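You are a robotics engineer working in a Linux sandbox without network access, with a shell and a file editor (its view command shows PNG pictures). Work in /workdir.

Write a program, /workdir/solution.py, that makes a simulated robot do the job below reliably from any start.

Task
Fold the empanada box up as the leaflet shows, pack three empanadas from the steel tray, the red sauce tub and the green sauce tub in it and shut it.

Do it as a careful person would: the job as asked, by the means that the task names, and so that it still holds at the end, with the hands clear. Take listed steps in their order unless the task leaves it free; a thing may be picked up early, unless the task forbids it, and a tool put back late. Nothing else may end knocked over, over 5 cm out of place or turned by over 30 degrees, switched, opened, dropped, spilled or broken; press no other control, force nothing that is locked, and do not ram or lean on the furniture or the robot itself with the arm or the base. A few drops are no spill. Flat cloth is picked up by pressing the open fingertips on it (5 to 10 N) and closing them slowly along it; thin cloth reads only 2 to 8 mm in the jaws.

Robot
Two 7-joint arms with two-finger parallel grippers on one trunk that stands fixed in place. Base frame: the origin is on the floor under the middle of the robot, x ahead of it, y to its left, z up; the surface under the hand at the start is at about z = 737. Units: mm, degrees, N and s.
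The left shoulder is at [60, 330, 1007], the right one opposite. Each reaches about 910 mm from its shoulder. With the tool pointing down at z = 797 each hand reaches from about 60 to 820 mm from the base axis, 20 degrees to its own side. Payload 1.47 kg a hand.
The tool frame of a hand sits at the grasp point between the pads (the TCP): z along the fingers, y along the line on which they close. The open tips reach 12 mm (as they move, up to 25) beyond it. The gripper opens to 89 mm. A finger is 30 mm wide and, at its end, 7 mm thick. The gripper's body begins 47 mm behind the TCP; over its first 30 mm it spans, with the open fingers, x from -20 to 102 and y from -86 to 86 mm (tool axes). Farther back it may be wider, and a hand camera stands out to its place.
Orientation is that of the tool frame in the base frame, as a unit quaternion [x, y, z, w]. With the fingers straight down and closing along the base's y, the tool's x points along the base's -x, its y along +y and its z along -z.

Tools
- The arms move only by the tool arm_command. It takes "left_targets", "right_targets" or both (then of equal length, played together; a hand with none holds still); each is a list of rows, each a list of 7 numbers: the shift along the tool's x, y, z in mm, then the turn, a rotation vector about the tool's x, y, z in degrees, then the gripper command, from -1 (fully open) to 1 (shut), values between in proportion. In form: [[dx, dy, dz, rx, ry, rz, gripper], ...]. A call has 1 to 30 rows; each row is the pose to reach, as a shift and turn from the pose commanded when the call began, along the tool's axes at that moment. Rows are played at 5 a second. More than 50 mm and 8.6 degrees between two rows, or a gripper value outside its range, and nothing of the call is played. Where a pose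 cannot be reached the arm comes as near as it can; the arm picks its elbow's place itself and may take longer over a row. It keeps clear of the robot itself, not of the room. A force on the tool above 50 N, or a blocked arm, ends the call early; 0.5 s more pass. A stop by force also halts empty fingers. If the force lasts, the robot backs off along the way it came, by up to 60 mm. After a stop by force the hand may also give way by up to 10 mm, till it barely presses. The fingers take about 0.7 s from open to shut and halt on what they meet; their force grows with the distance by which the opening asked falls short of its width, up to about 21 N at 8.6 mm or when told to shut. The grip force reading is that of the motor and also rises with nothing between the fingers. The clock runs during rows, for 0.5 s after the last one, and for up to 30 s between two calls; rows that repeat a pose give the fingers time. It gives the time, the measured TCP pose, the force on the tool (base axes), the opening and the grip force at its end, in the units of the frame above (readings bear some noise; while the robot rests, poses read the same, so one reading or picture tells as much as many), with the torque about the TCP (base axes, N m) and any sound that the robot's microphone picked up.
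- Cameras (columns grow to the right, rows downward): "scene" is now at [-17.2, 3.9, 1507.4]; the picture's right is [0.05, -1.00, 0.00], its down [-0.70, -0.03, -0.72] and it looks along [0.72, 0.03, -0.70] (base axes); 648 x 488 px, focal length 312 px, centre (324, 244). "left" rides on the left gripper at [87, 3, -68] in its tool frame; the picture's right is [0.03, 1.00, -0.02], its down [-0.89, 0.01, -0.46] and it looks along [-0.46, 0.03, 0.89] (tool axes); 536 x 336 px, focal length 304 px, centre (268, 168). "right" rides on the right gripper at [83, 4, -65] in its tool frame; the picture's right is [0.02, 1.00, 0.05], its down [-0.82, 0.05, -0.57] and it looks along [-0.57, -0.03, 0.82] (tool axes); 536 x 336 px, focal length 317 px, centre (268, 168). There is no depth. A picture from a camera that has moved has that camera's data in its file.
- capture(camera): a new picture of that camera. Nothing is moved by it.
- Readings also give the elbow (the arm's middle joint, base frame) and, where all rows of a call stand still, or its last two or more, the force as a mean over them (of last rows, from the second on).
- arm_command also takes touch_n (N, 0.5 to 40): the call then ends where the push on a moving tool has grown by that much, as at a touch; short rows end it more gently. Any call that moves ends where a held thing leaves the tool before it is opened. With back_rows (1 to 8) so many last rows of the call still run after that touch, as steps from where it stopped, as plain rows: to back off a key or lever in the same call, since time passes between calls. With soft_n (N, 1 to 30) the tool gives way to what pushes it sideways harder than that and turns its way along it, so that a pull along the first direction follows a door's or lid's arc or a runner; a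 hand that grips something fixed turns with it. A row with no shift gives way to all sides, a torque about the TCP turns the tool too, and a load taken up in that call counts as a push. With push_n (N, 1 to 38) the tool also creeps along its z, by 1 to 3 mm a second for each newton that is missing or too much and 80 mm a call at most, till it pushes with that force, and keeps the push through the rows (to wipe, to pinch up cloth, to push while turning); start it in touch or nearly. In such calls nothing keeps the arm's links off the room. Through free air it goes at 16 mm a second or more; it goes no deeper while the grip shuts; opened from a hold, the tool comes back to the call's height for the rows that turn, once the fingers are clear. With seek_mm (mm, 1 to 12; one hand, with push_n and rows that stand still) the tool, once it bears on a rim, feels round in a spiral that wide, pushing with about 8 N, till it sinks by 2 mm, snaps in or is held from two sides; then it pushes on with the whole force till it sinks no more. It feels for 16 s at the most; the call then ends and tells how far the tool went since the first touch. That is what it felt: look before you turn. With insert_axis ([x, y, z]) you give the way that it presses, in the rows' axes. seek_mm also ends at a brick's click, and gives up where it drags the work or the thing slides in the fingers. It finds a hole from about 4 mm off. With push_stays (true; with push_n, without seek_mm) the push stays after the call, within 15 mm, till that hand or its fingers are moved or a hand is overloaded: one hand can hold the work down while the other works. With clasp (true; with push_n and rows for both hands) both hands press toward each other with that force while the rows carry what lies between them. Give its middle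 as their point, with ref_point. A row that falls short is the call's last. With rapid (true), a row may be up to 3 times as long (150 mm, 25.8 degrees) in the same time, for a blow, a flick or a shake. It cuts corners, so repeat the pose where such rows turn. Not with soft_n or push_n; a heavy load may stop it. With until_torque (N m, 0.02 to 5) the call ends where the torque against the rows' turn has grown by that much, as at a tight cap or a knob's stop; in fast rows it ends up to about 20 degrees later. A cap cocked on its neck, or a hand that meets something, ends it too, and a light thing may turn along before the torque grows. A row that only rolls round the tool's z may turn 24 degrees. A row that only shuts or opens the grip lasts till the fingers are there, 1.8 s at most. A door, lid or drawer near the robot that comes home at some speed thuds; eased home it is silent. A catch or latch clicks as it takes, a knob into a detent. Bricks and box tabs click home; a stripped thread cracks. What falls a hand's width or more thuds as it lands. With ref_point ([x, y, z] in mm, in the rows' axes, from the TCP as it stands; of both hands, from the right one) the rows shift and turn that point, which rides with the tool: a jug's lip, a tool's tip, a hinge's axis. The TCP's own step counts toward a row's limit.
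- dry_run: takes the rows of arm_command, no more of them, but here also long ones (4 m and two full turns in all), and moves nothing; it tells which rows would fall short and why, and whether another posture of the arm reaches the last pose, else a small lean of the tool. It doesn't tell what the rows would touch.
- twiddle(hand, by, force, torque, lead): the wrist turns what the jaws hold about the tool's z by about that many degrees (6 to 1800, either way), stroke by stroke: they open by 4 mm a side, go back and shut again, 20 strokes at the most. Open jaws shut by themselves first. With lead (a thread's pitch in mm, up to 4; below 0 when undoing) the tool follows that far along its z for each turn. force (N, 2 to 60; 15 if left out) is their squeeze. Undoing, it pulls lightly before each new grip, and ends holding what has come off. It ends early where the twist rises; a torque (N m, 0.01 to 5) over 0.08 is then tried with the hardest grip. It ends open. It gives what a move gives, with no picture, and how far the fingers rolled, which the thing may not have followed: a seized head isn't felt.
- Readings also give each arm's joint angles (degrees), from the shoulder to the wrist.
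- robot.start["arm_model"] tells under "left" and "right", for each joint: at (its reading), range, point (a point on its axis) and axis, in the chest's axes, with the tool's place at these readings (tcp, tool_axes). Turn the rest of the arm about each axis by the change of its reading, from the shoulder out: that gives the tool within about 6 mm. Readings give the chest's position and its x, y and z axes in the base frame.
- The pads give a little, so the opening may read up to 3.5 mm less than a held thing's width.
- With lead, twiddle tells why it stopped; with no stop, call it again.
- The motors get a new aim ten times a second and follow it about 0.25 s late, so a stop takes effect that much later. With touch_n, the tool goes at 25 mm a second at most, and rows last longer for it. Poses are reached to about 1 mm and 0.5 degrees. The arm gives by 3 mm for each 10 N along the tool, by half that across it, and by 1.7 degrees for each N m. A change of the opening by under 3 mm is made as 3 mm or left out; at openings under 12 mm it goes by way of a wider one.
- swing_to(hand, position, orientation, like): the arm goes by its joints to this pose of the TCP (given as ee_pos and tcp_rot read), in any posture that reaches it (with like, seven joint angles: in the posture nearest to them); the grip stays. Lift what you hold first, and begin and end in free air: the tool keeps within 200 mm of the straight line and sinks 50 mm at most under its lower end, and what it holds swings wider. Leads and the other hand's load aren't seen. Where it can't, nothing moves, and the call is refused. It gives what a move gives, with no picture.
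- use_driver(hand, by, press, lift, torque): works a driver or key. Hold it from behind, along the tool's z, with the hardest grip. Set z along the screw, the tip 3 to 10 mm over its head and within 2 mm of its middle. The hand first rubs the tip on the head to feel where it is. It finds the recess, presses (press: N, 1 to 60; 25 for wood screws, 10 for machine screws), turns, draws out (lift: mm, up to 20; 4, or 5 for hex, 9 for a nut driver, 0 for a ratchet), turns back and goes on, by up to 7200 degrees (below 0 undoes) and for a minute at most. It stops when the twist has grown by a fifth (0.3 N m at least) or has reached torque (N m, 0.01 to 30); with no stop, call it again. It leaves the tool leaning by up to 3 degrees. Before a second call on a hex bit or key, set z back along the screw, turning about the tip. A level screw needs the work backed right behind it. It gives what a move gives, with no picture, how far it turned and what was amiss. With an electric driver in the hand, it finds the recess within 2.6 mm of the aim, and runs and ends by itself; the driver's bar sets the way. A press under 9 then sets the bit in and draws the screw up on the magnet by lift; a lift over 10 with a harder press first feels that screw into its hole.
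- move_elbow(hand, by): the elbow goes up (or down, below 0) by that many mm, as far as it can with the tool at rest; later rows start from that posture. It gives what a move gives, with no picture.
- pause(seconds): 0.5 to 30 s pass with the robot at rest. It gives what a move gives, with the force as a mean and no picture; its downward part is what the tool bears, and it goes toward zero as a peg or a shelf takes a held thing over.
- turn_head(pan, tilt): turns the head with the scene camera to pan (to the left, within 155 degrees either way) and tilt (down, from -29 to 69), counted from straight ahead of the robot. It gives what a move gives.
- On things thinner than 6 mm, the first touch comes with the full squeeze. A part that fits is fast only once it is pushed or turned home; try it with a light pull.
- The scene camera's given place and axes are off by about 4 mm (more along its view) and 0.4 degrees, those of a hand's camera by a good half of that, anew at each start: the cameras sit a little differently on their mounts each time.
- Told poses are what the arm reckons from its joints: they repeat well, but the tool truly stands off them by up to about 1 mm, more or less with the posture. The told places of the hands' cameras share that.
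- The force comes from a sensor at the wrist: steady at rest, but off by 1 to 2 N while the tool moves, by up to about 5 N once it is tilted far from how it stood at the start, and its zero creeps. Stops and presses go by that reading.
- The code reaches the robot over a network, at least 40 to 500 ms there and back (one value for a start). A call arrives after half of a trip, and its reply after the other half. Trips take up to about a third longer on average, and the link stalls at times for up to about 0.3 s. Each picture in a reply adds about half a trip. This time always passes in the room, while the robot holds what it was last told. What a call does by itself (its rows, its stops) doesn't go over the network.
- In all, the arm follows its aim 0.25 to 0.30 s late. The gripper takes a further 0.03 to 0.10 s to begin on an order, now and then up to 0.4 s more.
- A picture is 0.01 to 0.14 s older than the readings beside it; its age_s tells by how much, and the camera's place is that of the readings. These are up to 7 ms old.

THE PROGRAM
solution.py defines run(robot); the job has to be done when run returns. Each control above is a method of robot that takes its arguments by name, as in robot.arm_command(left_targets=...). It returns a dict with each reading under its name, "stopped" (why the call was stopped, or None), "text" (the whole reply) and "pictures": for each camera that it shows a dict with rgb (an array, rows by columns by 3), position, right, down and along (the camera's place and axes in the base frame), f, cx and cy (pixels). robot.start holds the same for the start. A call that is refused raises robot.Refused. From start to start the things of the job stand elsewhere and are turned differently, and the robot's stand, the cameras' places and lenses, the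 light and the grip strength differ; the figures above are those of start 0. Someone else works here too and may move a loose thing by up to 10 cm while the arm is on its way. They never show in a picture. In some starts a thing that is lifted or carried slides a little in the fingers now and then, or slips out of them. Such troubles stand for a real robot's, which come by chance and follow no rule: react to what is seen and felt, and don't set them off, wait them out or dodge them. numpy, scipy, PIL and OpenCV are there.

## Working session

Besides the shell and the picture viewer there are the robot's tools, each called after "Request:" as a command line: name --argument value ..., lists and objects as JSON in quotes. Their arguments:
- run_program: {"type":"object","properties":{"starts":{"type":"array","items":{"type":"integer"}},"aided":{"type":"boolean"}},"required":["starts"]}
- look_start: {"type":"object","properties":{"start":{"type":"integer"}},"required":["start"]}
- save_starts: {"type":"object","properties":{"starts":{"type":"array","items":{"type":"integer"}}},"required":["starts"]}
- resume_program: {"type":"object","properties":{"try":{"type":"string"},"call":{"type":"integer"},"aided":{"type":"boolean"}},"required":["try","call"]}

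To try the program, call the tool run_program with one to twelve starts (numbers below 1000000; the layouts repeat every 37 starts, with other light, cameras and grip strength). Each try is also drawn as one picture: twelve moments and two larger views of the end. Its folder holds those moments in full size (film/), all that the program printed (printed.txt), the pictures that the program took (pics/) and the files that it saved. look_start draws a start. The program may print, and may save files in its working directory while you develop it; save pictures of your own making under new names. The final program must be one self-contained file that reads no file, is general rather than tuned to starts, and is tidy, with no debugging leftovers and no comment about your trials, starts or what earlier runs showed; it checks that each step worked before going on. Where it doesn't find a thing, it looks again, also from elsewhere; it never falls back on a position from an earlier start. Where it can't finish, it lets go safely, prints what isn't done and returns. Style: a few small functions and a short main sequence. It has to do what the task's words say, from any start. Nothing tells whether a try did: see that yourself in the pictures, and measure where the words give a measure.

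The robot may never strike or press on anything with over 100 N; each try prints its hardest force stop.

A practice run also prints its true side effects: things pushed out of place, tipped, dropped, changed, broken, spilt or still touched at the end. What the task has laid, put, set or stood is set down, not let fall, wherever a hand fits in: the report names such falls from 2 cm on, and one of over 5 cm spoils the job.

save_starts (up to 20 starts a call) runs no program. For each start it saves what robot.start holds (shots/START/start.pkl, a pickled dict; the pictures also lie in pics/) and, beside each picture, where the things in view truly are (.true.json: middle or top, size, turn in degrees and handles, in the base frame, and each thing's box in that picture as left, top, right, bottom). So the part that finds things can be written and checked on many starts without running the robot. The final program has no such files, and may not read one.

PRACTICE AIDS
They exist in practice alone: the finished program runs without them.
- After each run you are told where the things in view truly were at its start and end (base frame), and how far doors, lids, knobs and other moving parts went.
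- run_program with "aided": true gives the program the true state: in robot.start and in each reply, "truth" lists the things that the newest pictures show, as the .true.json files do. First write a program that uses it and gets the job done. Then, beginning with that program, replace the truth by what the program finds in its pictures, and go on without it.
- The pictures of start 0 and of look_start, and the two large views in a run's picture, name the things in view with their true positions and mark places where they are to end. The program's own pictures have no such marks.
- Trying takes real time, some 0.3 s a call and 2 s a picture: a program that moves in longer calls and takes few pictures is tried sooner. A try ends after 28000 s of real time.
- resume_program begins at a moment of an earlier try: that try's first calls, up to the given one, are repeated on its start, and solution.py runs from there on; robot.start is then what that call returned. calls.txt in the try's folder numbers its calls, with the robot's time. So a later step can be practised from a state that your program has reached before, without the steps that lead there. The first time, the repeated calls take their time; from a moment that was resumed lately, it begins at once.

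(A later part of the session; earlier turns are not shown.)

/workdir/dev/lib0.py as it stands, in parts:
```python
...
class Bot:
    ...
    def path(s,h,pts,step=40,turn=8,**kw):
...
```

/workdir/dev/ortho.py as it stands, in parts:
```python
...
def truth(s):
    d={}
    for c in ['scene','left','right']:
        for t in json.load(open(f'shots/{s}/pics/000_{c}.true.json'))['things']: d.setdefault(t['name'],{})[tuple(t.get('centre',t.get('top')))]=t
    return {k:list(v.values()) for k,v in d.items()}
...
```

View /workdir/pics/a.png

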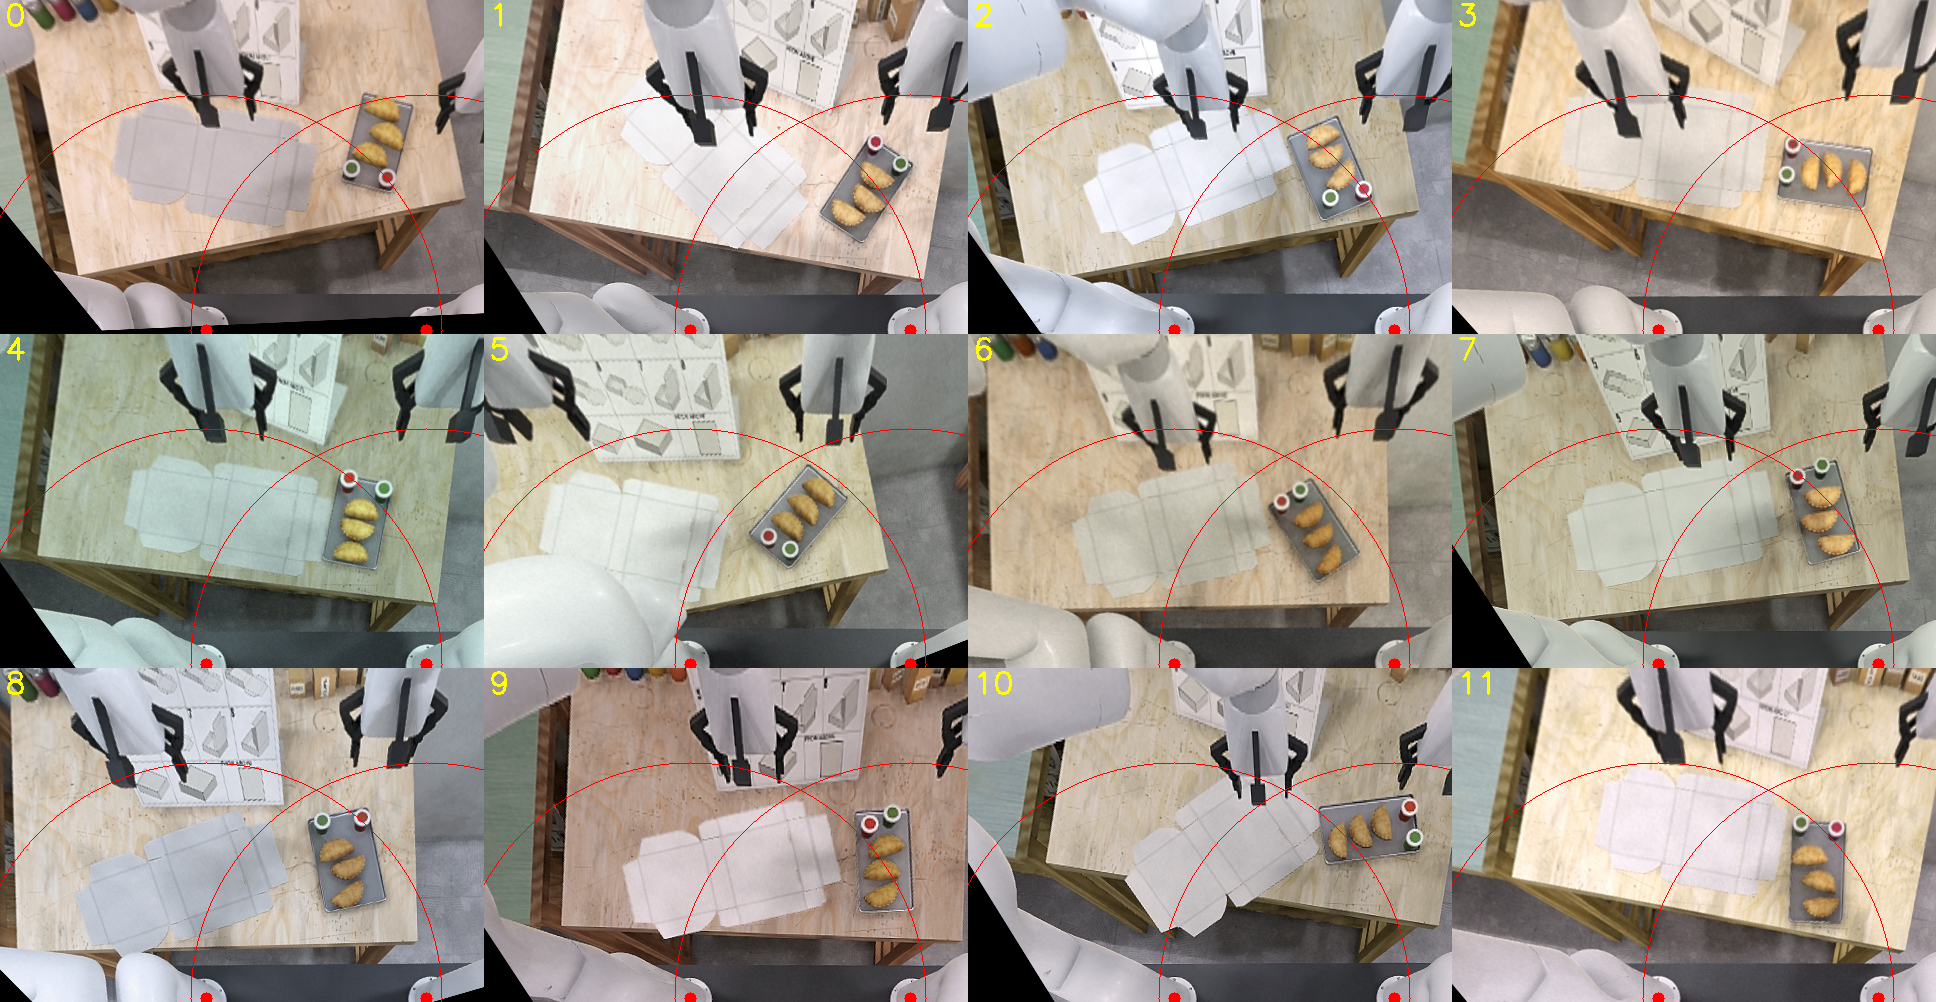

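```bash
cd /workdir && ls && ls dev runs && cat dev/lib0.py && cat dev/ortho.py && cat dev/mont.py && cat dev/last.sh
```

```text
dev
pics
runs
shots
solution.py
start0
dev:
last.sh
lib0.py
mont.py
ortho.py

runs:
002_start0
003_start0
004_start0
005_start0
006_start0
007_start0
008_start0
009_start0
010_start0
011_start0
012_start0
013_start0
014_start0
015_start0
016_start0
017_start0
import numpy as np, cv2, pickle, time
from scipy.spatial.transform import Rotation as Rot
np.set_printoptions(precision=1,suppress=True,linewidth=200)
def log(*a):
    with open('log.txt','a') as f: print(*a,file=f)
UP=np.array([0,0,1.])
def V(*a): return np.array(a,float)
def unit(v):
    v=np.asarray(v,float); return v/np.linalg.norm(v)
def rot(axis,deg): return Rot.from_rotvec(unit(axis)*np.radians(deg)).as_matrix()
def frame(z, x):
    z=unit(z); x=np.asarray(x,float); x=unit(x-z*(x@z))
    return np.column_stack([x,np.cross(z,x),z])
def sind(a): return np.sin(np.radians(a))
def cosd(a): return np.cos(np.radians(a))
def reach(gap):
    return 12+np.sqrt(55**2-(35.465-(89-gap)/2)**2)-42.04

class Bot:
    def __init__(s, robot):
        s.r=robot; s.last=robot.start
        s.p={};s.R={};s.gap={}; s.truth={}; s.verbose=True
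        for h in('left','right'):
            s.sync(h); s.gap[h]=min(s.last[h+'_finger_gap'],89)
        s.take(robot.start)
    def take(s,r):
        if 'left_ee_pos' in r: s.last=r
        s.fresh=[]
        for t in r.get('truth',[]) or []:
            n=t['name'].replace('empanada box','').strip() or 'box'
            s.truth[n]=t; s.fresh.append(n)
        return r
    def ang(s):
        o=[]; seen=s.__dict__.setdefault('seen',{})
        for n in sorted(s.fresh):
            t=s.truth[n]; x=None
            if 'now' in t: x='%s=%d'%(''.join(w[0] for w in n.split()),round(t['now'])); seen.setdefault(n,x.split('=')[0]+'=0')
            if n=='box': x='box(%d,%d,%d)y%.0f t%s'%(*t['centre'],t['yaw'],t['tilt'])
            if x and seen.get(n)!=x: o.append(x); seen[n]=x
        return ' '.join(o)
    def meas(s,h):
        return np.array(s.last[h+'_ee_pos'],float),Rot.from_quat(s.last[h+'_tcp_rot']).as_matrix()
    def force(s,h): return np.array(s.last[h+'_wrist_force'],float)
    def sync(s,h):
        s.p[h],s.R[h]=s.meas(h)
    def shot(s,c):
        r=s.take(s.r.capture(camera=c)); log('shot',c,s.ang()); return r['pictures'][c]
    def report(s,hs,tag=''):
        c,B=s.__dict__.get('ref',(np.zeros(3),np.eye(3)))
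        f=lambda v:','.join('%.1f'%x for x in v)
        st=s.last['stopped'] or ''
        if 'as much as was asked' in st: st='TOUCH'
        extra={k:v for k,v in s.last.items() if not k.startswith(('left','right','chest','head','stopped')) and k not in('t','text','truth','pictures','stopped')}
        for h in hs:
            p,R=s.meas(h); e=B.T@(p-s.p[h]); F=B.T@s.force(h); Fo=B.T@s.force('left' if h=='right' else 'right')
            log('%.0f'%s.last['t'],tag,h[0],f(B.T@(p-c)),('e '+f(e)) if abs(e).max()>1.2 else '',('F '+f(F)) if abs(F).max()>.6 else '','g%.0f'%s.last[h+'_finger_gap'],st,extra or '',s.ang(),('other F '+f(Fo)) if abs(Fo).max()>1.5 else '')
    def pause(s,t=.5,h=('left',)):
        s.take(s.r.pause(seconds=t)); s.report(h,'pause')
    def path(s,h,pts,step=40,turn=8,**kw):
        rows=[];p0,R0,g0=s.p[h],s.R[h],s.gap[h]
        for p,R,g in pts:
            p=p0 if p is None else np.asarray(p,float);R=R0 if R is None else R;g=g0 if g is None else g
            rv=Rot.from_matrix(R0.T@R).as_rotvec(degrees=True)
            n=int(max(1,np.ceil(np.linalg.norm(p-p0)/step),np.ceil(np.linalg.norm(rv)/turn)))
            for k in range(1,n+1):
                rows.append((p0+(p-p0)*k/n,R0@Rot.from_rotvec(rv*k/n,degrees=True).as_matrix(),g0+(g-g0)*k/n))
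            p0,R0,g0=p,R,g
        while rows:
            n=0
            while n<min(30,len(rows)) and Rot.from_matrix(s.R[h].T@rows[n][1]).magnitude()<2.9: n+=1
            part,rows=rows[:n],rows[n:]
            cmd=[[*map(float,s.R[h].T@(p-s.p[h])),*map(float,Rot.from_matrix(s.R[h].T@R).as_rotvec(degrees=True)),float(np.clip(1-2*g/89,-1,1))] for p,R,g in part]
            s.take(s.r.arm_command(**{h+'_targets':cmd},**kw))
            s.p[h],s.R[h],s.gap[h]=part[-1]
            if s.verbose: s.report([h])
            if s.last['stopped'] and 'as much as was asked' not in s.last['stopped']:
                s.report([h],'ABORT'); raise RuntimeError('stop')
            if s.last['stopped'] or 'push_n' in kw or 'soft_n' in kw or np.linalg.norm(s.meas(h)[0]-s.p[h])>15:
                s.sync(h)
                if s.last['stopped']: break
        return s.last
    def go(s,h,p=None,R=None,g=None,**kw): return s.path(h,[(p,R,g)],**kw)
    def by(s,h,d,g=None,**kw): return s.go(h,s.p[h]+np.asarray(d,float),None,g,**kw)
    def box(s):
        t=s.truth['box']; return np.array(t['centre'],float),rot(UP,t['yaw']),t['size'][0],t['size'][1]

def ray(pic,u,v):
    return np.array(pic['along'])+np.array(pic['right'])*(u-pic['cx'])/pic['f']+np.array(pic['down'])*(v-pic['cy'])/pic['f']
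def onz(pic,u,v,z):
    d=ray(pic,u,v); p=np.array(pic['position']); return p+d*(z-p[2])/d[2]
import numpy as np,cv2,pickle,json,sys
def proj(pic,P):
    d=P-np.array(pic['position']); z=d@np.array(pic['along'])
    return pic['cx']+pic['f']*(d@np.array(pic['right']))/z, pic['cy']+pic['f']*(d@np.array(pic['down']))/z
def truth(s):
    d={}
    for c in ['scene','left','right']:
        for t in json.load(open(f'shots/{s}/pics/000_{c}.true.json'))['things']: d.setdefault(t['name'],{})[tuple(t.get('centre',t.get('top')))]=t
    return {k:list(v.values()) for k,v in d.items()}
if __name__=='__main__':
    ims=[]
    for s in map(int,sys.argv[1:]):
        st=pickle.load(open(f'shots/{s}/start.pkl','rb')); pic=st['pictures']['scene']; z=truth(s)['empanada box'][0]['foot_top_z'][0]
        xs=np.arange(1050,50,-3.);ys=np.arange(950,-500,-3.)
        P=np.stack([*np.meshgrid(xs,ys,indexing='ij'),np.full((len(xs),len(ys)),z)],-1)
        u,v=proj(pic,P); im=cv2.remap(pic['rgb'],u.astype('f4'),v.astype('f4'),cv2.INTER_LINEAR)
        for y in(330,-330): cv2.circle(im,(int((950-y)/3),int(990/3)),6,(255,0,0),-1); cv2.circle(im,(int((950-y)/3),int(990/3)),int(710/3),(255,0,0),1)
        cv2.putText(im,str(s),(5,25),0,1,(255,255,0),2); ims.append(im)
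    while len(ims)%4: ims.append(ims[0]*0)
    cv2.imwrite('pics/a.png',np.vstack([np.hstack(ims[i:i+4]) for i in range(0,len(ims),4)])[...,::-1])
import sys
from PIL import Image, ImageDraw
# usage: mont.py out cols scale rot files...
out,cols,sc,rot=sys.argv[1],int(sys.argv[2]),float(sys.argv[3]),int(sys.argv[4]); fs=sys.argv[5:]
ims=[Image.open(f).convert('RGB').rotate(rot,expand=True) for f in fs]
ims=[i.resize((int(i.width*sc),int(i.height*sc)),Image.LANCZOS) for i in ims]
w=max(i.width for i in ims);h=max(i.height for i in ims)
W=Image.new('RGB',(w*cols,h*((len(ims)+cols-1)//cols)))
for k,i in enumerate(ims):
    d=ImageDraw.Draw(i); d.rectangle((0,0,150,12),fill=(0,0,0)); d.text((2,0),fs[k].split('/')[-1],fill=(255,255,0))
    W.paste(i,(w*(k%cols),h*(k//cols)))
W.save(out)
#!/bin/bash
d=$(ls -d /workdir/runs/*/ | sort -V | tail -1); echo $d; cat $d/log.txt
```

```bash
cd /workdir && python3 - <<'E'
import re
s=open('solution.py').read()
l=open('dev/lib0.py').read()
print(s[len(l):])
E
cat shots/0/pics/*scene.true.json | head -150
```

```text
def run(robot):
    b=Bot(robot)
    c1,B,W,D=b.box(); X,Y=B[:,0],B[:,1]; zt=737; c1[2]=zt; b.ref=(c1,B)
    H=56
    R0=frame(-UP,-X);P=V(-15,0,24)
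    def pol(a,r,n=0): return hinge-X*(r*cosd(a)-n*sind(a))+UP*(r*sind(a)+n*cosd(a))
    for top,hold in((75,0),(90,0),(90,10),(110,0),(130,0),(150,0),(150,0),(165,0),(173,0),(173,10)):
        c1=b.box()[0]; c1[2]=zt; hinge=c1-X*W/2+UP*1
        a0=b.truth['left side']['now']; b.verbose=False
        def pose(a):
            R=R0
            if a<90: p=pol(a,H,-1)+R[:,2]*16
            else: p=pol(a,H-16,-1)
            return (p-R@P,R,0)
        p,R,_=pose(a0); b.go('left',p-X*15,R)
        b.path('left',[pose(a) for a in np.linspace(a0,top,int((top-a0)/5)+1)],step=10)
        b.report(['left'],'top%d'%top)
        if hold: b.pause(hold)
        b.path('left',[pose(a) for a in np.linspace(top,max(top-70,45),8)],step=10)
        b.go('left',pol(40,80)-R0@P,R0,step=15); b.report(['left'],'  released')
    b.pause(30); b.shot('scene'); b.shot('left'); b.shot('right')

{"time_s": 0.0, "things": [{"name": "empanada box", "centre": [548.0, 227.0, 738.0], "size": [210.0, 191.0, 2.0], "yaw": -10.0, "tilt": 0, "foot_top_z": [737.0, 739.0], "box": [217, 265, 300, 330]}, {"name": "empanada", "centre": [579.0, -161.0, 755.0], "size": [107.0, 56.0, 29.0], "yaw": -111.0, "tilt": 0, "foot_top_z": [741.0, 770.0], "box": [368, 279, 404, 300]}, {"name": "empanada box inside", "top": [548.0, 228.0, 739.0], "size": [184.0, 159.0], "yaw": -10.0}, {"name": "empanada", "centre": [715.0, -198.0, 755.0], "size": [107.0, 56.0, 29.0], "yaw": -110.0, "tilt": 0, "foot_top_z": [741.0, 770.0], "box": [377, 249, 410, 266]}, {"name": "empanada", "centre": [636.0, -212.0, 755.0], "size": [107.0, 56.0, 29.0], "yaw": -120.0, "tilt": 0, "foot_top_z": [741.0, 770.0], "box": [383, 266, 417, 287]}, {"name": "sauce tub", "centre": [495.0, -203.0, 755.0], "size": [50.0, 50.0, 29.0], "yaw": -88.0, "tilt": 0, "foot_top_z":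 [741.0, 770.0], "box": [397, 301, 415, 319]}, {"name": "sauce tub", "centre": [521.0, -99.0, 755.0], "size": [50.0, 50.0, 29.0], "yaw": -156.0, "tilt": 0, "foot_top_z": [741.0, 770.0], "box": [360, 292, 377, 310]}, {"name": "empanada box left side", "centre": [416.0, 249.0, 738.0], "moves": "turns", "axis": [0.17, 0.99, 0.0], "pivot": [444.0, 245.0, 738.0], "now": 0.0, "shut_open": [90.0, 0.0], "box": [208, 317, 279, 348]}, {"name": "empanada box left front ear", "centre": [396.0, 128.0, 738.0], "handles": [[404.0, 104.0, 738.0]], "moves": "turns", "axis": [-0.99, 0.17, 0.0], "pivot": [400.0, 157.0, 738.0], "now": -0.0, "shut_open": [90.0, 0.0], "box": [273, 330, 300, 351]}, {"name": "empanada box front wall", "centre": [527.0, 104.0, 738.0], "moves": "turns", "axis": [-0.99, 0.17, 0.0], "pivot": [532.0, 132.0, 738.0], "now": -0.0, "shut_open": [90.0, 0.0], "box": [280, 273, 317, 334]}, {"name": "empanada box wall top", "centre": [522.0, 74.0, 738.0], "moves": "turns", "axis": [-0.99, 0.17, 0.0], "pivot": [522.0, 77.0, 738.0], "now": -0.0, "shut_open": [90.0, 0.0], "box": [300, 277, 318, 333]}, {"name": "empanada box inner wall", "centre": [516.0, 45.0, 738.0], "handles": [[513.0, 25.0, 738.0]], "moves": "turns", "axis": [-0.99, 0.17, 0.0], "pivot": [521.0, 72.0, 738.0], "now": -0.0, "shut_open": [90.0, 0.0], "box": [302, 277, 335, 336]}, {"name": "steel tray", "centre": [615.0, -180.0, 743.0], "size": [158.0, 272.0, 12.0], "yaw": -104.0, "tilt": 0, "foot_top_z": [737.0, 749.0], "box": [359, 246, 420, 323]}, {"name": "empanada box left back ear", "centre": [437.0, 370.0, 738.0], "handles": [[453.0, 391.0, 738.0]], "moves": "turns", "axis": [0.99, -0.17, 0.0], "pivot": [431.0, 342.0, 738.0], "now": 0.0, "shut_open": [90.0, 0.0], "box": [190, 314, 217, 334]}, {"name": "empanada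 box back wall", "centre": [569.0, 349.0, 738.0], "moves": "turns", "axis": [0.99, -0.17, 0.0], "pivot": [564.0, 321.0, 738.0], "now": -0.0, "shut_open": [90.0, 0.0], "box": [199, 261, 244, 317]}, {"name": "empanada box right side", "centre": [679.0, 204.0, 738.0], "moves": "turns", "axis": [-0.17, -0.99, 0.0], "pivot": [651.0, 209.0, 738.0], "now": 0.0, "shut_open": [90.0, 0.0], "box": [248, 252, 304, 273]}]}
```

View /workdir/start0/pics/000_scene.png

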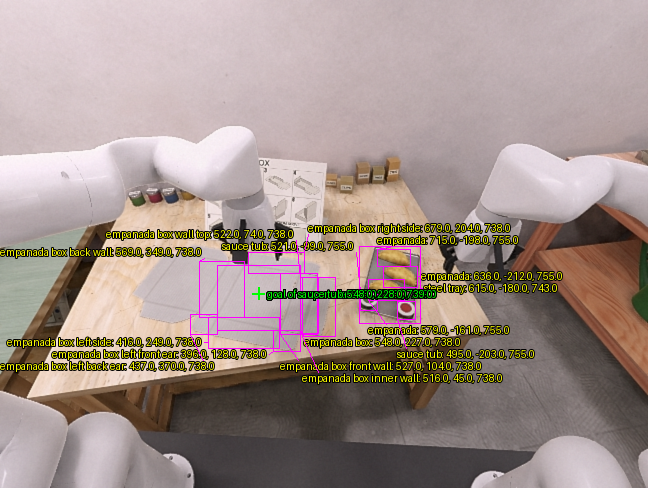

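```bash
cd /workdir && ls -la pics; for d in runs/*; do echo $d $(ls $d/pics | grep png | tr '\n' ' '); done | cut -c1-400
```

```text
total 10820
drwxr-xr-x 2 agent agent    4096 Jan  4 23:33 .
drwxr-xr-x 7 agent agent    4096 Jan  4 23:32 ..
-rw-r--r-- 1 agent agent 3176169 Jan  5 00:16 a.png
-rw-r--r-- 1 agent agent 2230890 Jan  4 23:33 b.png
-rw-r--r-- 1 agent agent 1998133 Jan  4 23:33 c.png
-rw-r--r-- 1 agent agent 2695903 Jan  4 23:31 m0.png
-rw-r--r-- 1 agent agent  958943 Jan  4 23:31 z0.png
runs/002_start0 000_left.png 000_right.png 000_scene.png 002_left.png 004_left.png 007_left.png 009_left.png 011_left.png 015_left.png 017_left.png 020_left.png 022_left.png 024_left.png 027_scene.png
runs/003_start0 000_left.png 000_right.png 000_scene.png 010_right.png 014_right.png 017_right.png 021_right.png 026_scene.png
runs/004_start0 000_left.png 000_right.png 000_scene.png 009_scene.png 022_right.png 023_scene.png 026_right.png
runs/005_start0 000_left.png 000_right.png 000_scene.png 009_scene.png 030_right.png 031_scene.png 034_right.png
runs/006_start0 000_left.png 000_right.png 000_scene.png 009_scene.png 030_right.png 031_scene.png 036_right.png
runs/007_start0 000_left.png 000_right.png 000_scene.png 060_scene.png
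runs/008_start0 000_left.png 000_right.png 000_scene.png 010_scene.png 029_scene.png 048_scene.png 067_scene.png
runs/009_start0 000_left.png 000_right.png 000_scene.png 010_scene.png
runs/010_start0 000_left.png 000_right.png 000_scene.png 010_scene.png
runs/011_start0 000_left.png 000_right.png 000_scene.png 011_scene.png
runs/012_start0 000_left.png 000_right.png 000_scene.png 010_scene.png
runs/013_start0 000_left.png 000_right.png 000_scene.png 011_scene.png 028_scene.png 046_scene.png 062_scene.png 083_scene.png 104_scene.png 125_scene.png 146_scene.png 167_scene.png 188_scene.png
runs/014_start0 000_left.png 000_right.png 000_scene.png 011_scene.png
runs/015_start0 000_left.png 000_right.png 000_scene.png 011_scene.png 025_scene.png 042_scene.png 104_scene.png 105_left.png 106_right.png
runs/016_start0 131_scene.png 132_left.png 133_right.png
runs/017_start0 131_scene.png 132_left.png 133_right.png
```

```bash
cd /workdir && python3 dev/mont.py pics/a.png 3 1.0 0 runs/002_start0/pics/0{02,04,07,09,11,15,17,20,22,24}_left.png runs/003_start0/pics/0{14,21}_right.png
```

```text
(no output)
```

View /workdir/pics/a.png

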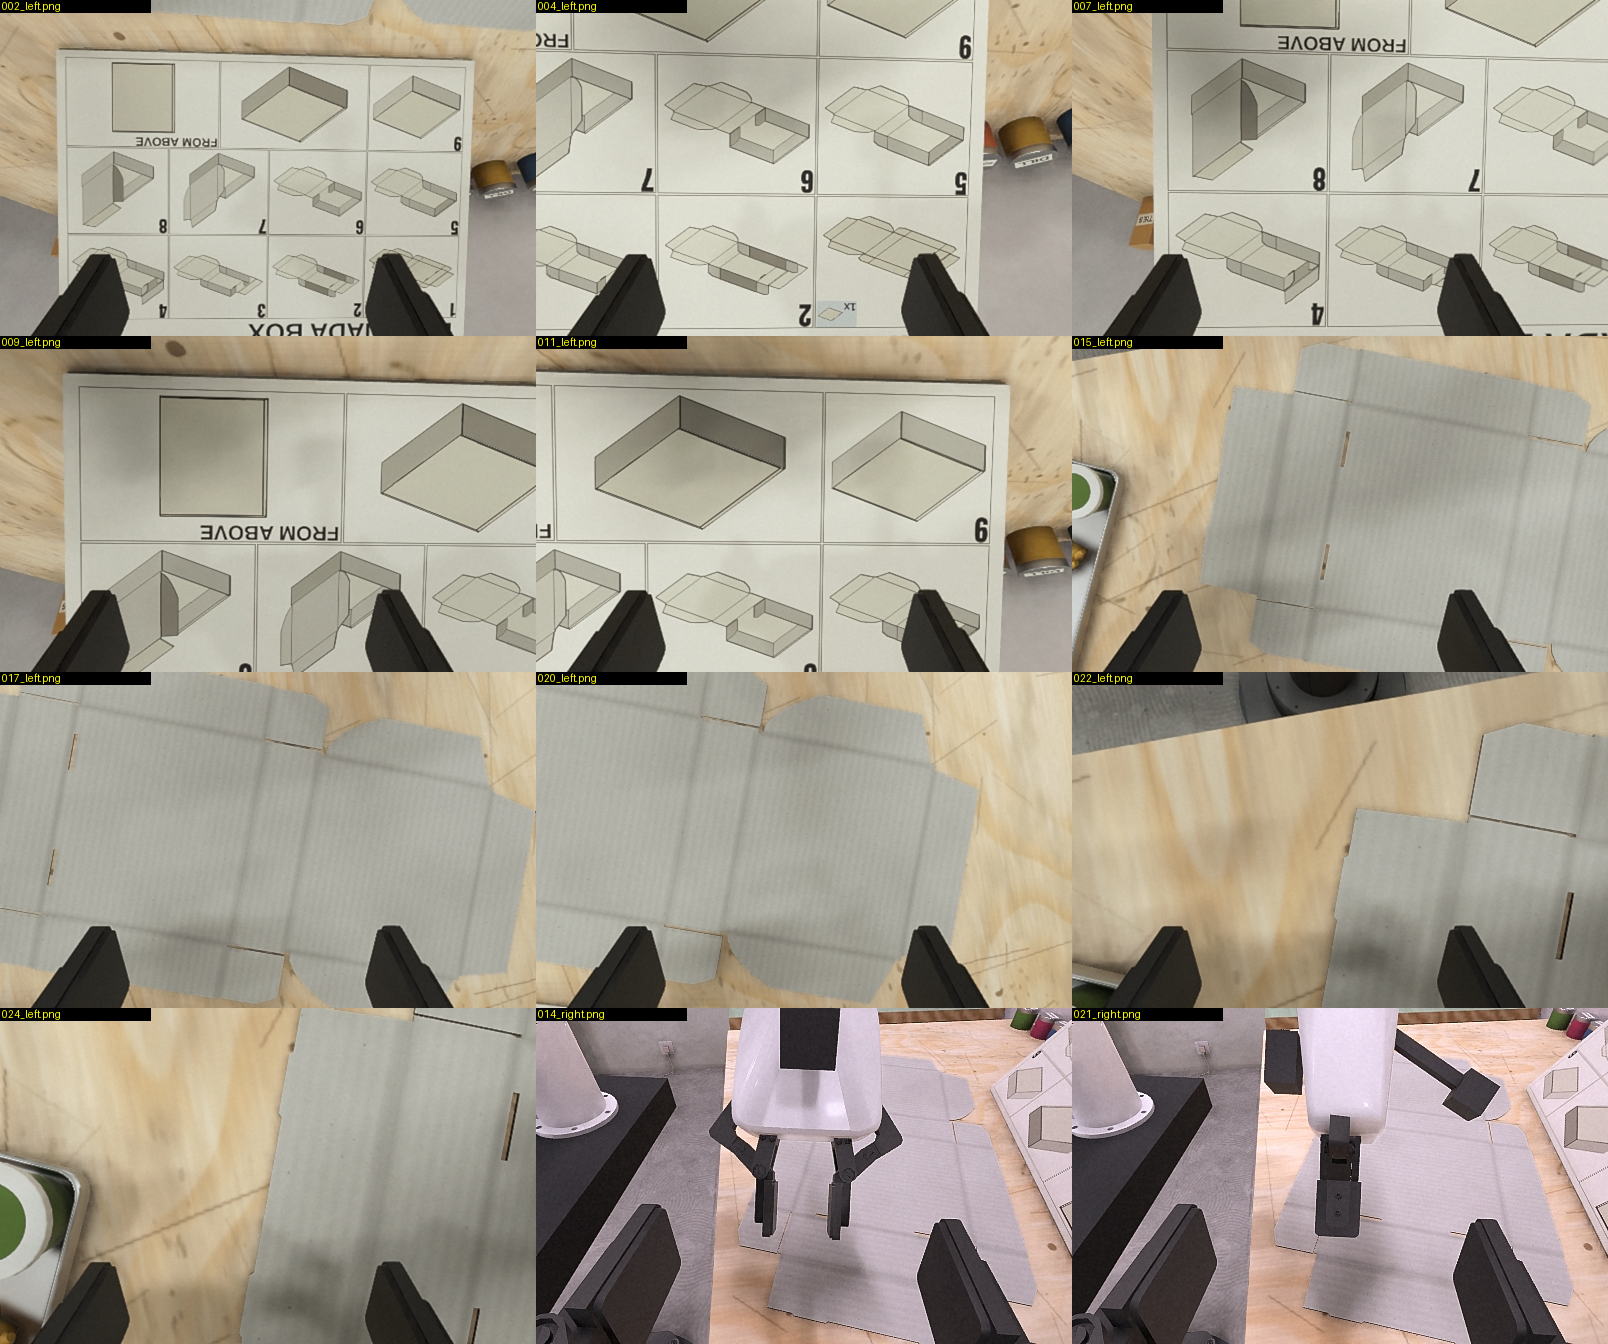

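```bash
cd /workdir && python3 - <<'E'
import sys; sys.path.insert(0,'dev')
from ortho import *
np.set_printoptions(precision=1,suppress=True,linewidth=200)
for s in range(12):
    t=truth(s); b=t['empanada box'][0]; tr=t['steel tray'][0]
    c=np.array(b['centre'][:2]); a=np.radians(b['yaw']); B=np.array([[np.cos(a),-np.sin(a)],[np.sin(a),np.cos(a)]])
    it=[x['centre'][:2] for k in('empanada','sauce tub') for x in t[k]]
    print(s,'box',b['centre'],b['size'][:2],b['yaw'],'dL %.0f dR %.0f'%(np.hypot(*(c-[60,330])),np.hypot(*(c-[60,-330]))),'tray',tr['centre'][:2],tr['yaw'],'inbox',B.T@(tr['centre'][:2]-c),'items dL max %.0f dR max %.0f'%(max(np.hypot(p[0]-60,p[1]-330) for p in it),max(np.hypot(p[0]-60,p[1]+330) for p in it)),[k for k in t if 'box' not in k and k not in('empanada','sauce tub','steel tray')])
st=pickle.load(open('shots/0/start.pkl','rb'))
print(st['arm_model'])
E
python3 dev/ortho.py 0 1 2 3 4 5 6 7 8 9 10 11
```

```text
0 box [548.0, 227.0, 738.0] [210.0, 191.0] -10.0 dL 499 dR 741 tray [615.0, -180.0] -104.0 inbox [ 136.7 -389.2] items dL max 841 dR max 668 []
1 box [519.0, 191.0, 740.0] [209.0, 200.0] -44.0 dL 480 dR 694 tray [475.0, -204.0] 56.0 inbox [ 242.7 -314.7] items dL max 787 dR max 547 []
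2 box [558.0, 212.0, 731.0] [192.0, 192.0] 21.0 dL 512 dR 736 tray [535.0, -134.0] -67.0 inbox [-145.5 -314.8] items dL max 717 dR max 610 []
3 box [612.0, 233.0, 735.0] [231.0, 197.0] -7.0 dL 560 dR 788 tray [522.0, -155.0] 172.0 inbox [ -42.  -396.1] items dL max 729 dR max 593 []
4 box [496.0, 170.0, 746.0] [200.0, 203.0] -10.0 dL 464 dR 663 tray [483.0, -124.0] 79.0 inbox [  38.3 -291.8] items dL max 724 dR max 579 []
5 box [426.0, 419.0, 734.0] [231.0, 176.0] -11.0 dL 377 dR 834 tray [494.0, 5.0] -130.0 inbox [ 145.7 -393.4] items dL max 641 dR max 575 []Traceback (most recent call last):
  File "<stdin>", line 5, in <module>
KeyError: 'steel tray'
```

View /workdir/pics/a.png

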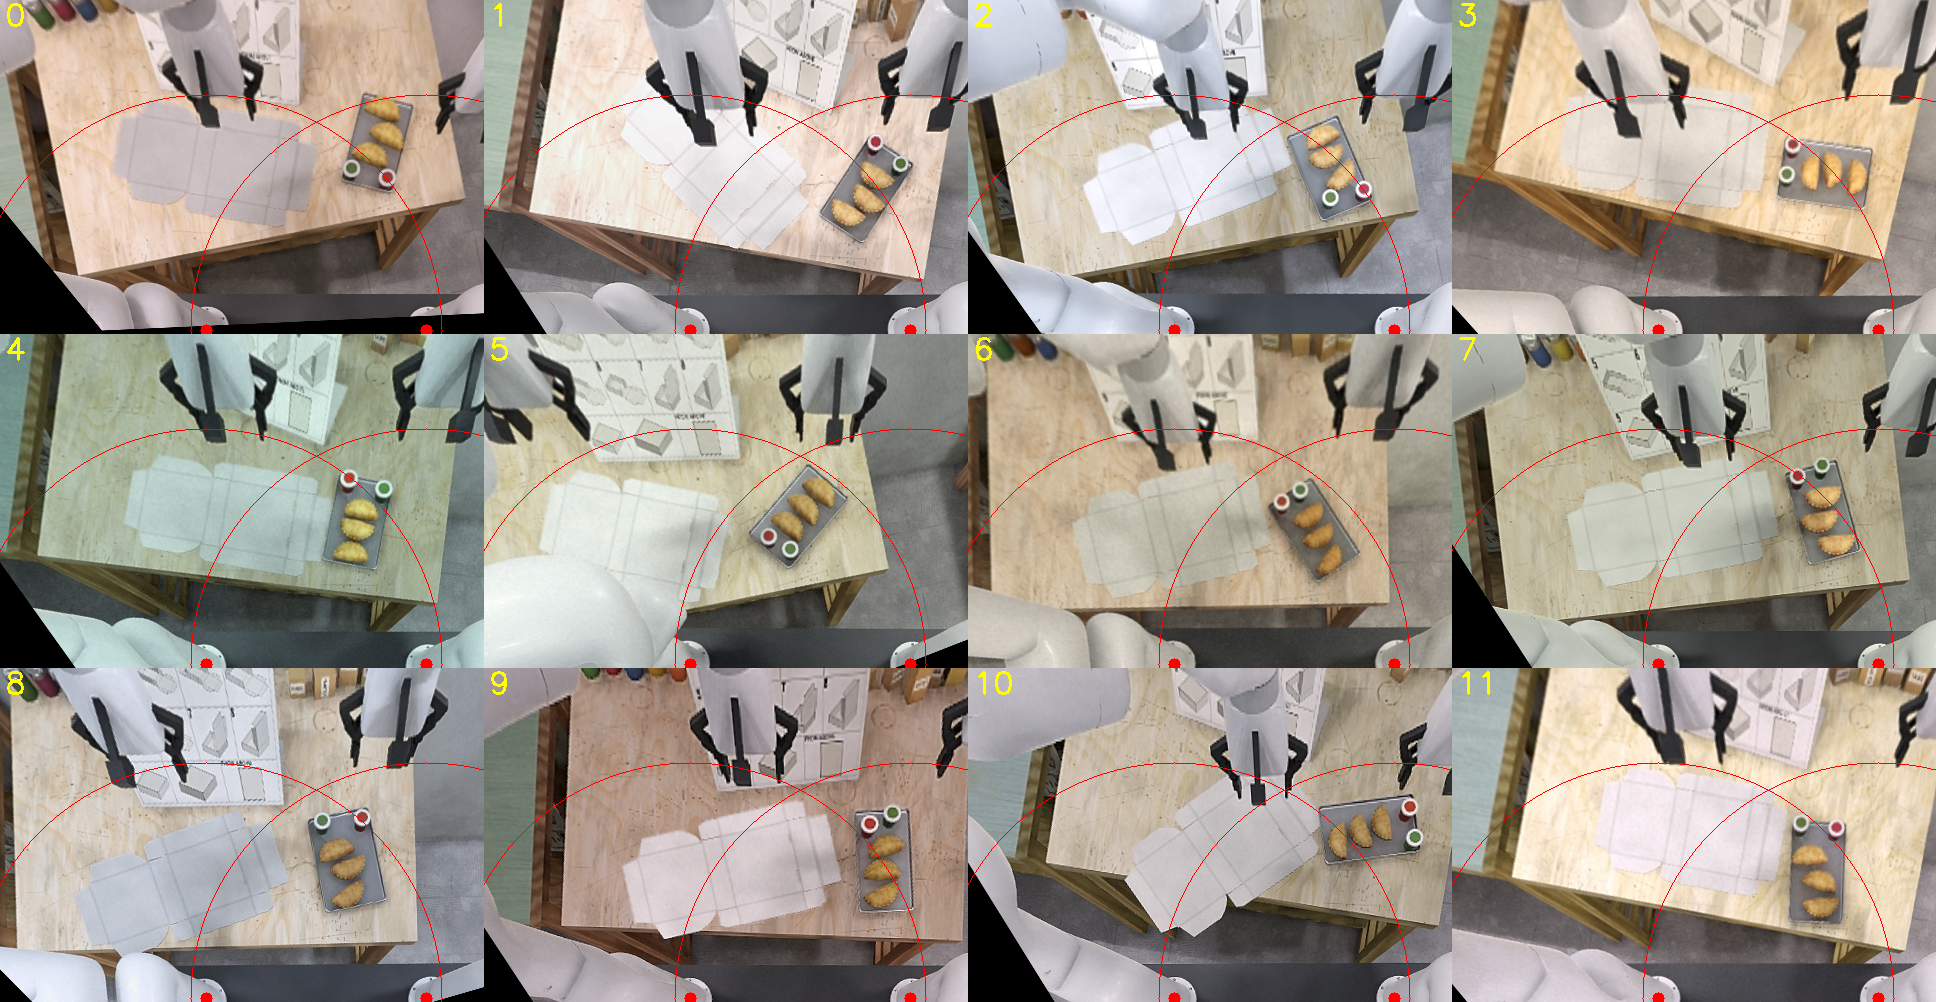

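```bash
cd /workdir && python3 - <<'E'
import sys; sys.path.insert(0,'dev')
from ortho import *
np.set_printoptions(precision=1,suppress=True,linewidth=200)
for s in range(6,12):
    t=truth(s); b=t['empanada box'][0]
    c=np.array(b['centre'][:2]); a=np.radians(b['yaw'])
    print(s,'box',b['centre'],b['size'][:2],b['yaw'],'dL %.0f dR %.0f'%(np.hypot(*(c-[60,330])),np.hypot(*(c-[60,-330]))))
st=pickle.load(open('shots/0/start.pkl','rb'))
for k,v in st['arm_model'].items(): print(k,v)
for s in range(12):
    st=pickle.load(open(f'shots/{s}/start.pkl','rb')); print(s,st['left_ee_pos'],st['left_joint angles'],st['right_ee_pos'],st['right_joint angles'],st['chest position'],st['head pan, tilt'])
print(st['text'])
E
```

```text
6 box [473.0, 263.0, 733.0] [225.0, 179.0] 13.0 dL 418 dR 723
7 box [500.0, 195.0, 747.0] [206.0, 196.0] 11.0 dL 460 dR 685
8 box [432.0, 319.0, 734.0] [199.0, 197.0] 19.0 dL 372 dR 748
9 box [463.0, 118.0, 749.0] [214.0, 205.0] 13.0 dL 455 dR 603
10 box [554.0, 119.0, 736.0] [233.0, 185.0] 35.0 dL 537 dR 668
11 box [549.0, 159.0, 739.0] [225.0, 176.0] -10.0 dL 518 dR 692
left {'at': [77.0, -15.77, -51.15, 119.53, -12.89, 70.98, -148.86], 'range': [[-175.0, 175.0], [-116.0, 118.0], [-175.0, 175.0], [-3.0, 181.0], [-175.0, 175.0], [-95.0, 178.0], [-175.0, 175.0]], 'point': [[60.0, 330.0, 0.0], [60.0, 330.0, 0.0], [42.1, 407.6, 282.0], [89.1, 385.9, 290.9], [396.0, 220.2, 250.7], [396.0, 220.2, 250.7], [461.0, 180.8, 153.7]], 'axis': [[0.0, 0.0, -1.0], [0.9744, 0.225, 0.0], [0.0612, -0.2648, -0.9624], [0.4425, 0.8714, -0.2117], [-0.8086, 0.4898, 0.326], [0.5179, 0.8555, -0.0009], [0.0006, 0.0007, 1.0]], 'slides': [False, False, False, False, False, False, False], 'tcp': [460.9, 180.7, 3.9], 'tool_axes': [[-1.0, 0.0008, 0.0006], [0.0008, 1.0, -0.0007],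 [-0.0006, -0.0007, -1.0]]}
right {'at': [84.4, -45.3, -61.1, 126.23, -39.01, 82.02, -141.06], 'range': [[-175.0, 175.0], [-116.0, 118.0], [-175.0, 175.0], [-3.0, 181.0], [-175.0, 175.0], [-95.0, 178.0], [-175.0, 175.0]], 'point': [[60.0, -330.0, 0.0], [60.0, -330.0, 0.0], [39.7, -537.3, 206.1], [87.2, -524.0, 224.1], [388.2, -343.6, 236.4], [388.2, -343.6, 236.4], [447.4, -295.9, 139.4]], 'axis': [[0.0, 0.0, 1.0], [-0.9952, 0.0976, 0.0], [-0.0694, -0.7074, 0.7034], [-0.4209, 0.66, 0.6222], [0.7706, 0.6221, -0.1386], [-0.6283, 0.778, -0.0015], [0.0011, -0.001, -1.0]], 'slides': [False, False, False, False, False, False, False], 'tcp': [447.6, -296.1, -10.4], 'tool_axes': [[-1.0, 0.0003, -0.0011], [0.0003, 1.0, -0.001], [0.0011, -0.001, -1.0]]}
0 [460.9, 180.4, 1010.9] [77.0, -15.8, -51.2, 119.5, -12.9, 71.0, -148.9] [447.4, -296.1, 996.5] [84.4, -45.3, -61.1, 126.2, -39.0, 82.0, -141.1] [0.0, -0.1, 1006.9] [2.6, 44.2]
1 [369.9, 128.3, 1071.0] [43.8, -21.4, -8.7, 120.8, -3.2, 80.4, -143.8] [413.1, -208.7, 1047.3] [89.4, -40.2, -51.7, 122.3, -30.5, 85.9, -132.3] [0.0, 0.0, 1007.0] [-0.1, 55.5]
2 [466.0, 154.7, 965.3] [28.9, -4.9, -5.4, 122.7, -0.6, 62.2, -156.0] [420.2, -194.0, 1034.1] [65.7, -23.9, -37.7, 123.9, -14.8, 75.9, -145.9] [0.2, -0.1, 1006.6] [4.0, 53.8]
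3 [410.4, 213.2, 1046.1] [70.8, -30.5, -41.3, 124.3, -19.8, 80.1, -142.9] [429.5, -172.0, 1074.6] [65.5, -19.0, -35.4, 114.6, -11.2, 81.3, -146.8] [-0.2, 0.1, 1007.1] [2.7, 50.6]
4 [439.3, 144.0, 1053.2] [48.4, -11.8, -20.1, 114.5, -4.2, 76.7, -150.4] [421.4, -192.7, 1070.7] [92.8, -36.6, -52.8, 116.4, -28.4, 87.9, -132.6] [0.1, 0.2, 1007.1] [6.6, 55.9]
5 [406.1, 418.7, 1074.7] [-55.8, -28.8, 31.8, 121.7, 14.8, 83.6, 151.0] [461.4, -39.6, 1020.2] [24.2, 3.3, 12.1, 104.4, -0.9, 72.3, -143.6] [-0.1, 0.1, 1006.8] [21.3, 55.7]
6 [468.1, 213.9, 965.5] [84.4, -19.8, -62.8, 125.6, -19.3, 65.0, -148.4] [441.2, -139.5, 1045.6] [64.9, -12.8, -34.5, 115.0, -7.4, 75.8, -147.1] [0.1, 0.1, 1007.1] [9.3, 58.3]
7 [447.0, 123.0, 1011.4] [43.9, -7.6, -14.9, 117.6, -2.1, 69.7, -150.1] [483.0, -250.3, 991.4] [93.5, -32.6, -69.7, 120.1, -31.4, 74.9, -143.6] [0.1, -0.0, 1007.1] [-0.2, 53.6]
8 [444.5, 296.2, 1032.0] [86.1, -47.3, -57.9, 121.7, -38.6, 88.5, -140.0] [485.4, -117.9, 1015.2] [21.0, -0.4, 5.5, 109.5, 0.0, 70.9, -153.5] [0.3, -0.0, 1006.9] [16.2, 55.7]
9 [454.1, 90.5, 1027.1] [30.9, -3.4, 0.3, 110.8, 0.1, 72.6, -148.7] [441.8, -300.2, 1049.7] [69.6, -33.7, -50.2, 121.0, -25.5, 82.8, -152.0] [-0.1, 0.2, 1006.8] [-1.6, 55.8]
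10 [460.8, 45.9, 981.3] [24.5, 3.7, 11.1, 110.3, -0.8, 66.1, -144.1] [474.0, -286.9, 983.6] [87.7, -37.4, -67.4, 123.4, -35.3, 76.0, -144.9] [0.0, 0.3, 1007.1] [0.4, 54.0]
11 [441.9, 136.9, 1062.9] [47.8, -10.7, -19.0, 111.9, -3.5, 78.2, -150.2] [509.9, -302.6, 990.9] [97.4, -40.7, -75.2, 115.1, -39.8, 80.2, -145.3] [-0.1, -0.2, 1007.0] [8.6, 58.2]
t: 0.0
left_ee_pos: [441.9, 136.9, 1062.9]
left_tcp_rot: [0.001, 1.0, 0.0, 0.0]
left_wrist_force: [0.0, 0.0, 0.0]
left_ft_torque: [0.0, 0.0, 0.0]
left_finger_gap: 88.8
left_grip_force: 0.1
left_joint angles: [47.8, -10.7, -19.0, 111.9, -3.5, 78.2, -150.2]
left_elbow: [69.0, 346.0, 1304.1]
right_ee_pos: [509.9, -302.6, 990.9]
right_tcp_rot: [0.0, 1.0, 0.0, 0.0]
right_wrist_force: [0.0, 0.0, 0.0]
right_ft_torque: [0.0, 0.0, 0.0]
right_finger_gap: 88.8
right_grip_force: 0.1
right_joint angles: [97.4, -40.7, -75.2, 115.1, -39.8, 80.2, -145.3]
right_elbow: [134.0, -502.9, 1238.2]
chest position: [-0.1, -0.2, 1007.0]
chest axes: [[1.0, -0.0003, 0.0], [0.0003, 1.0, 0.0], [0.0, 0.0, 1.0]]
head pan, tilt: [8.6, 58.2]
```

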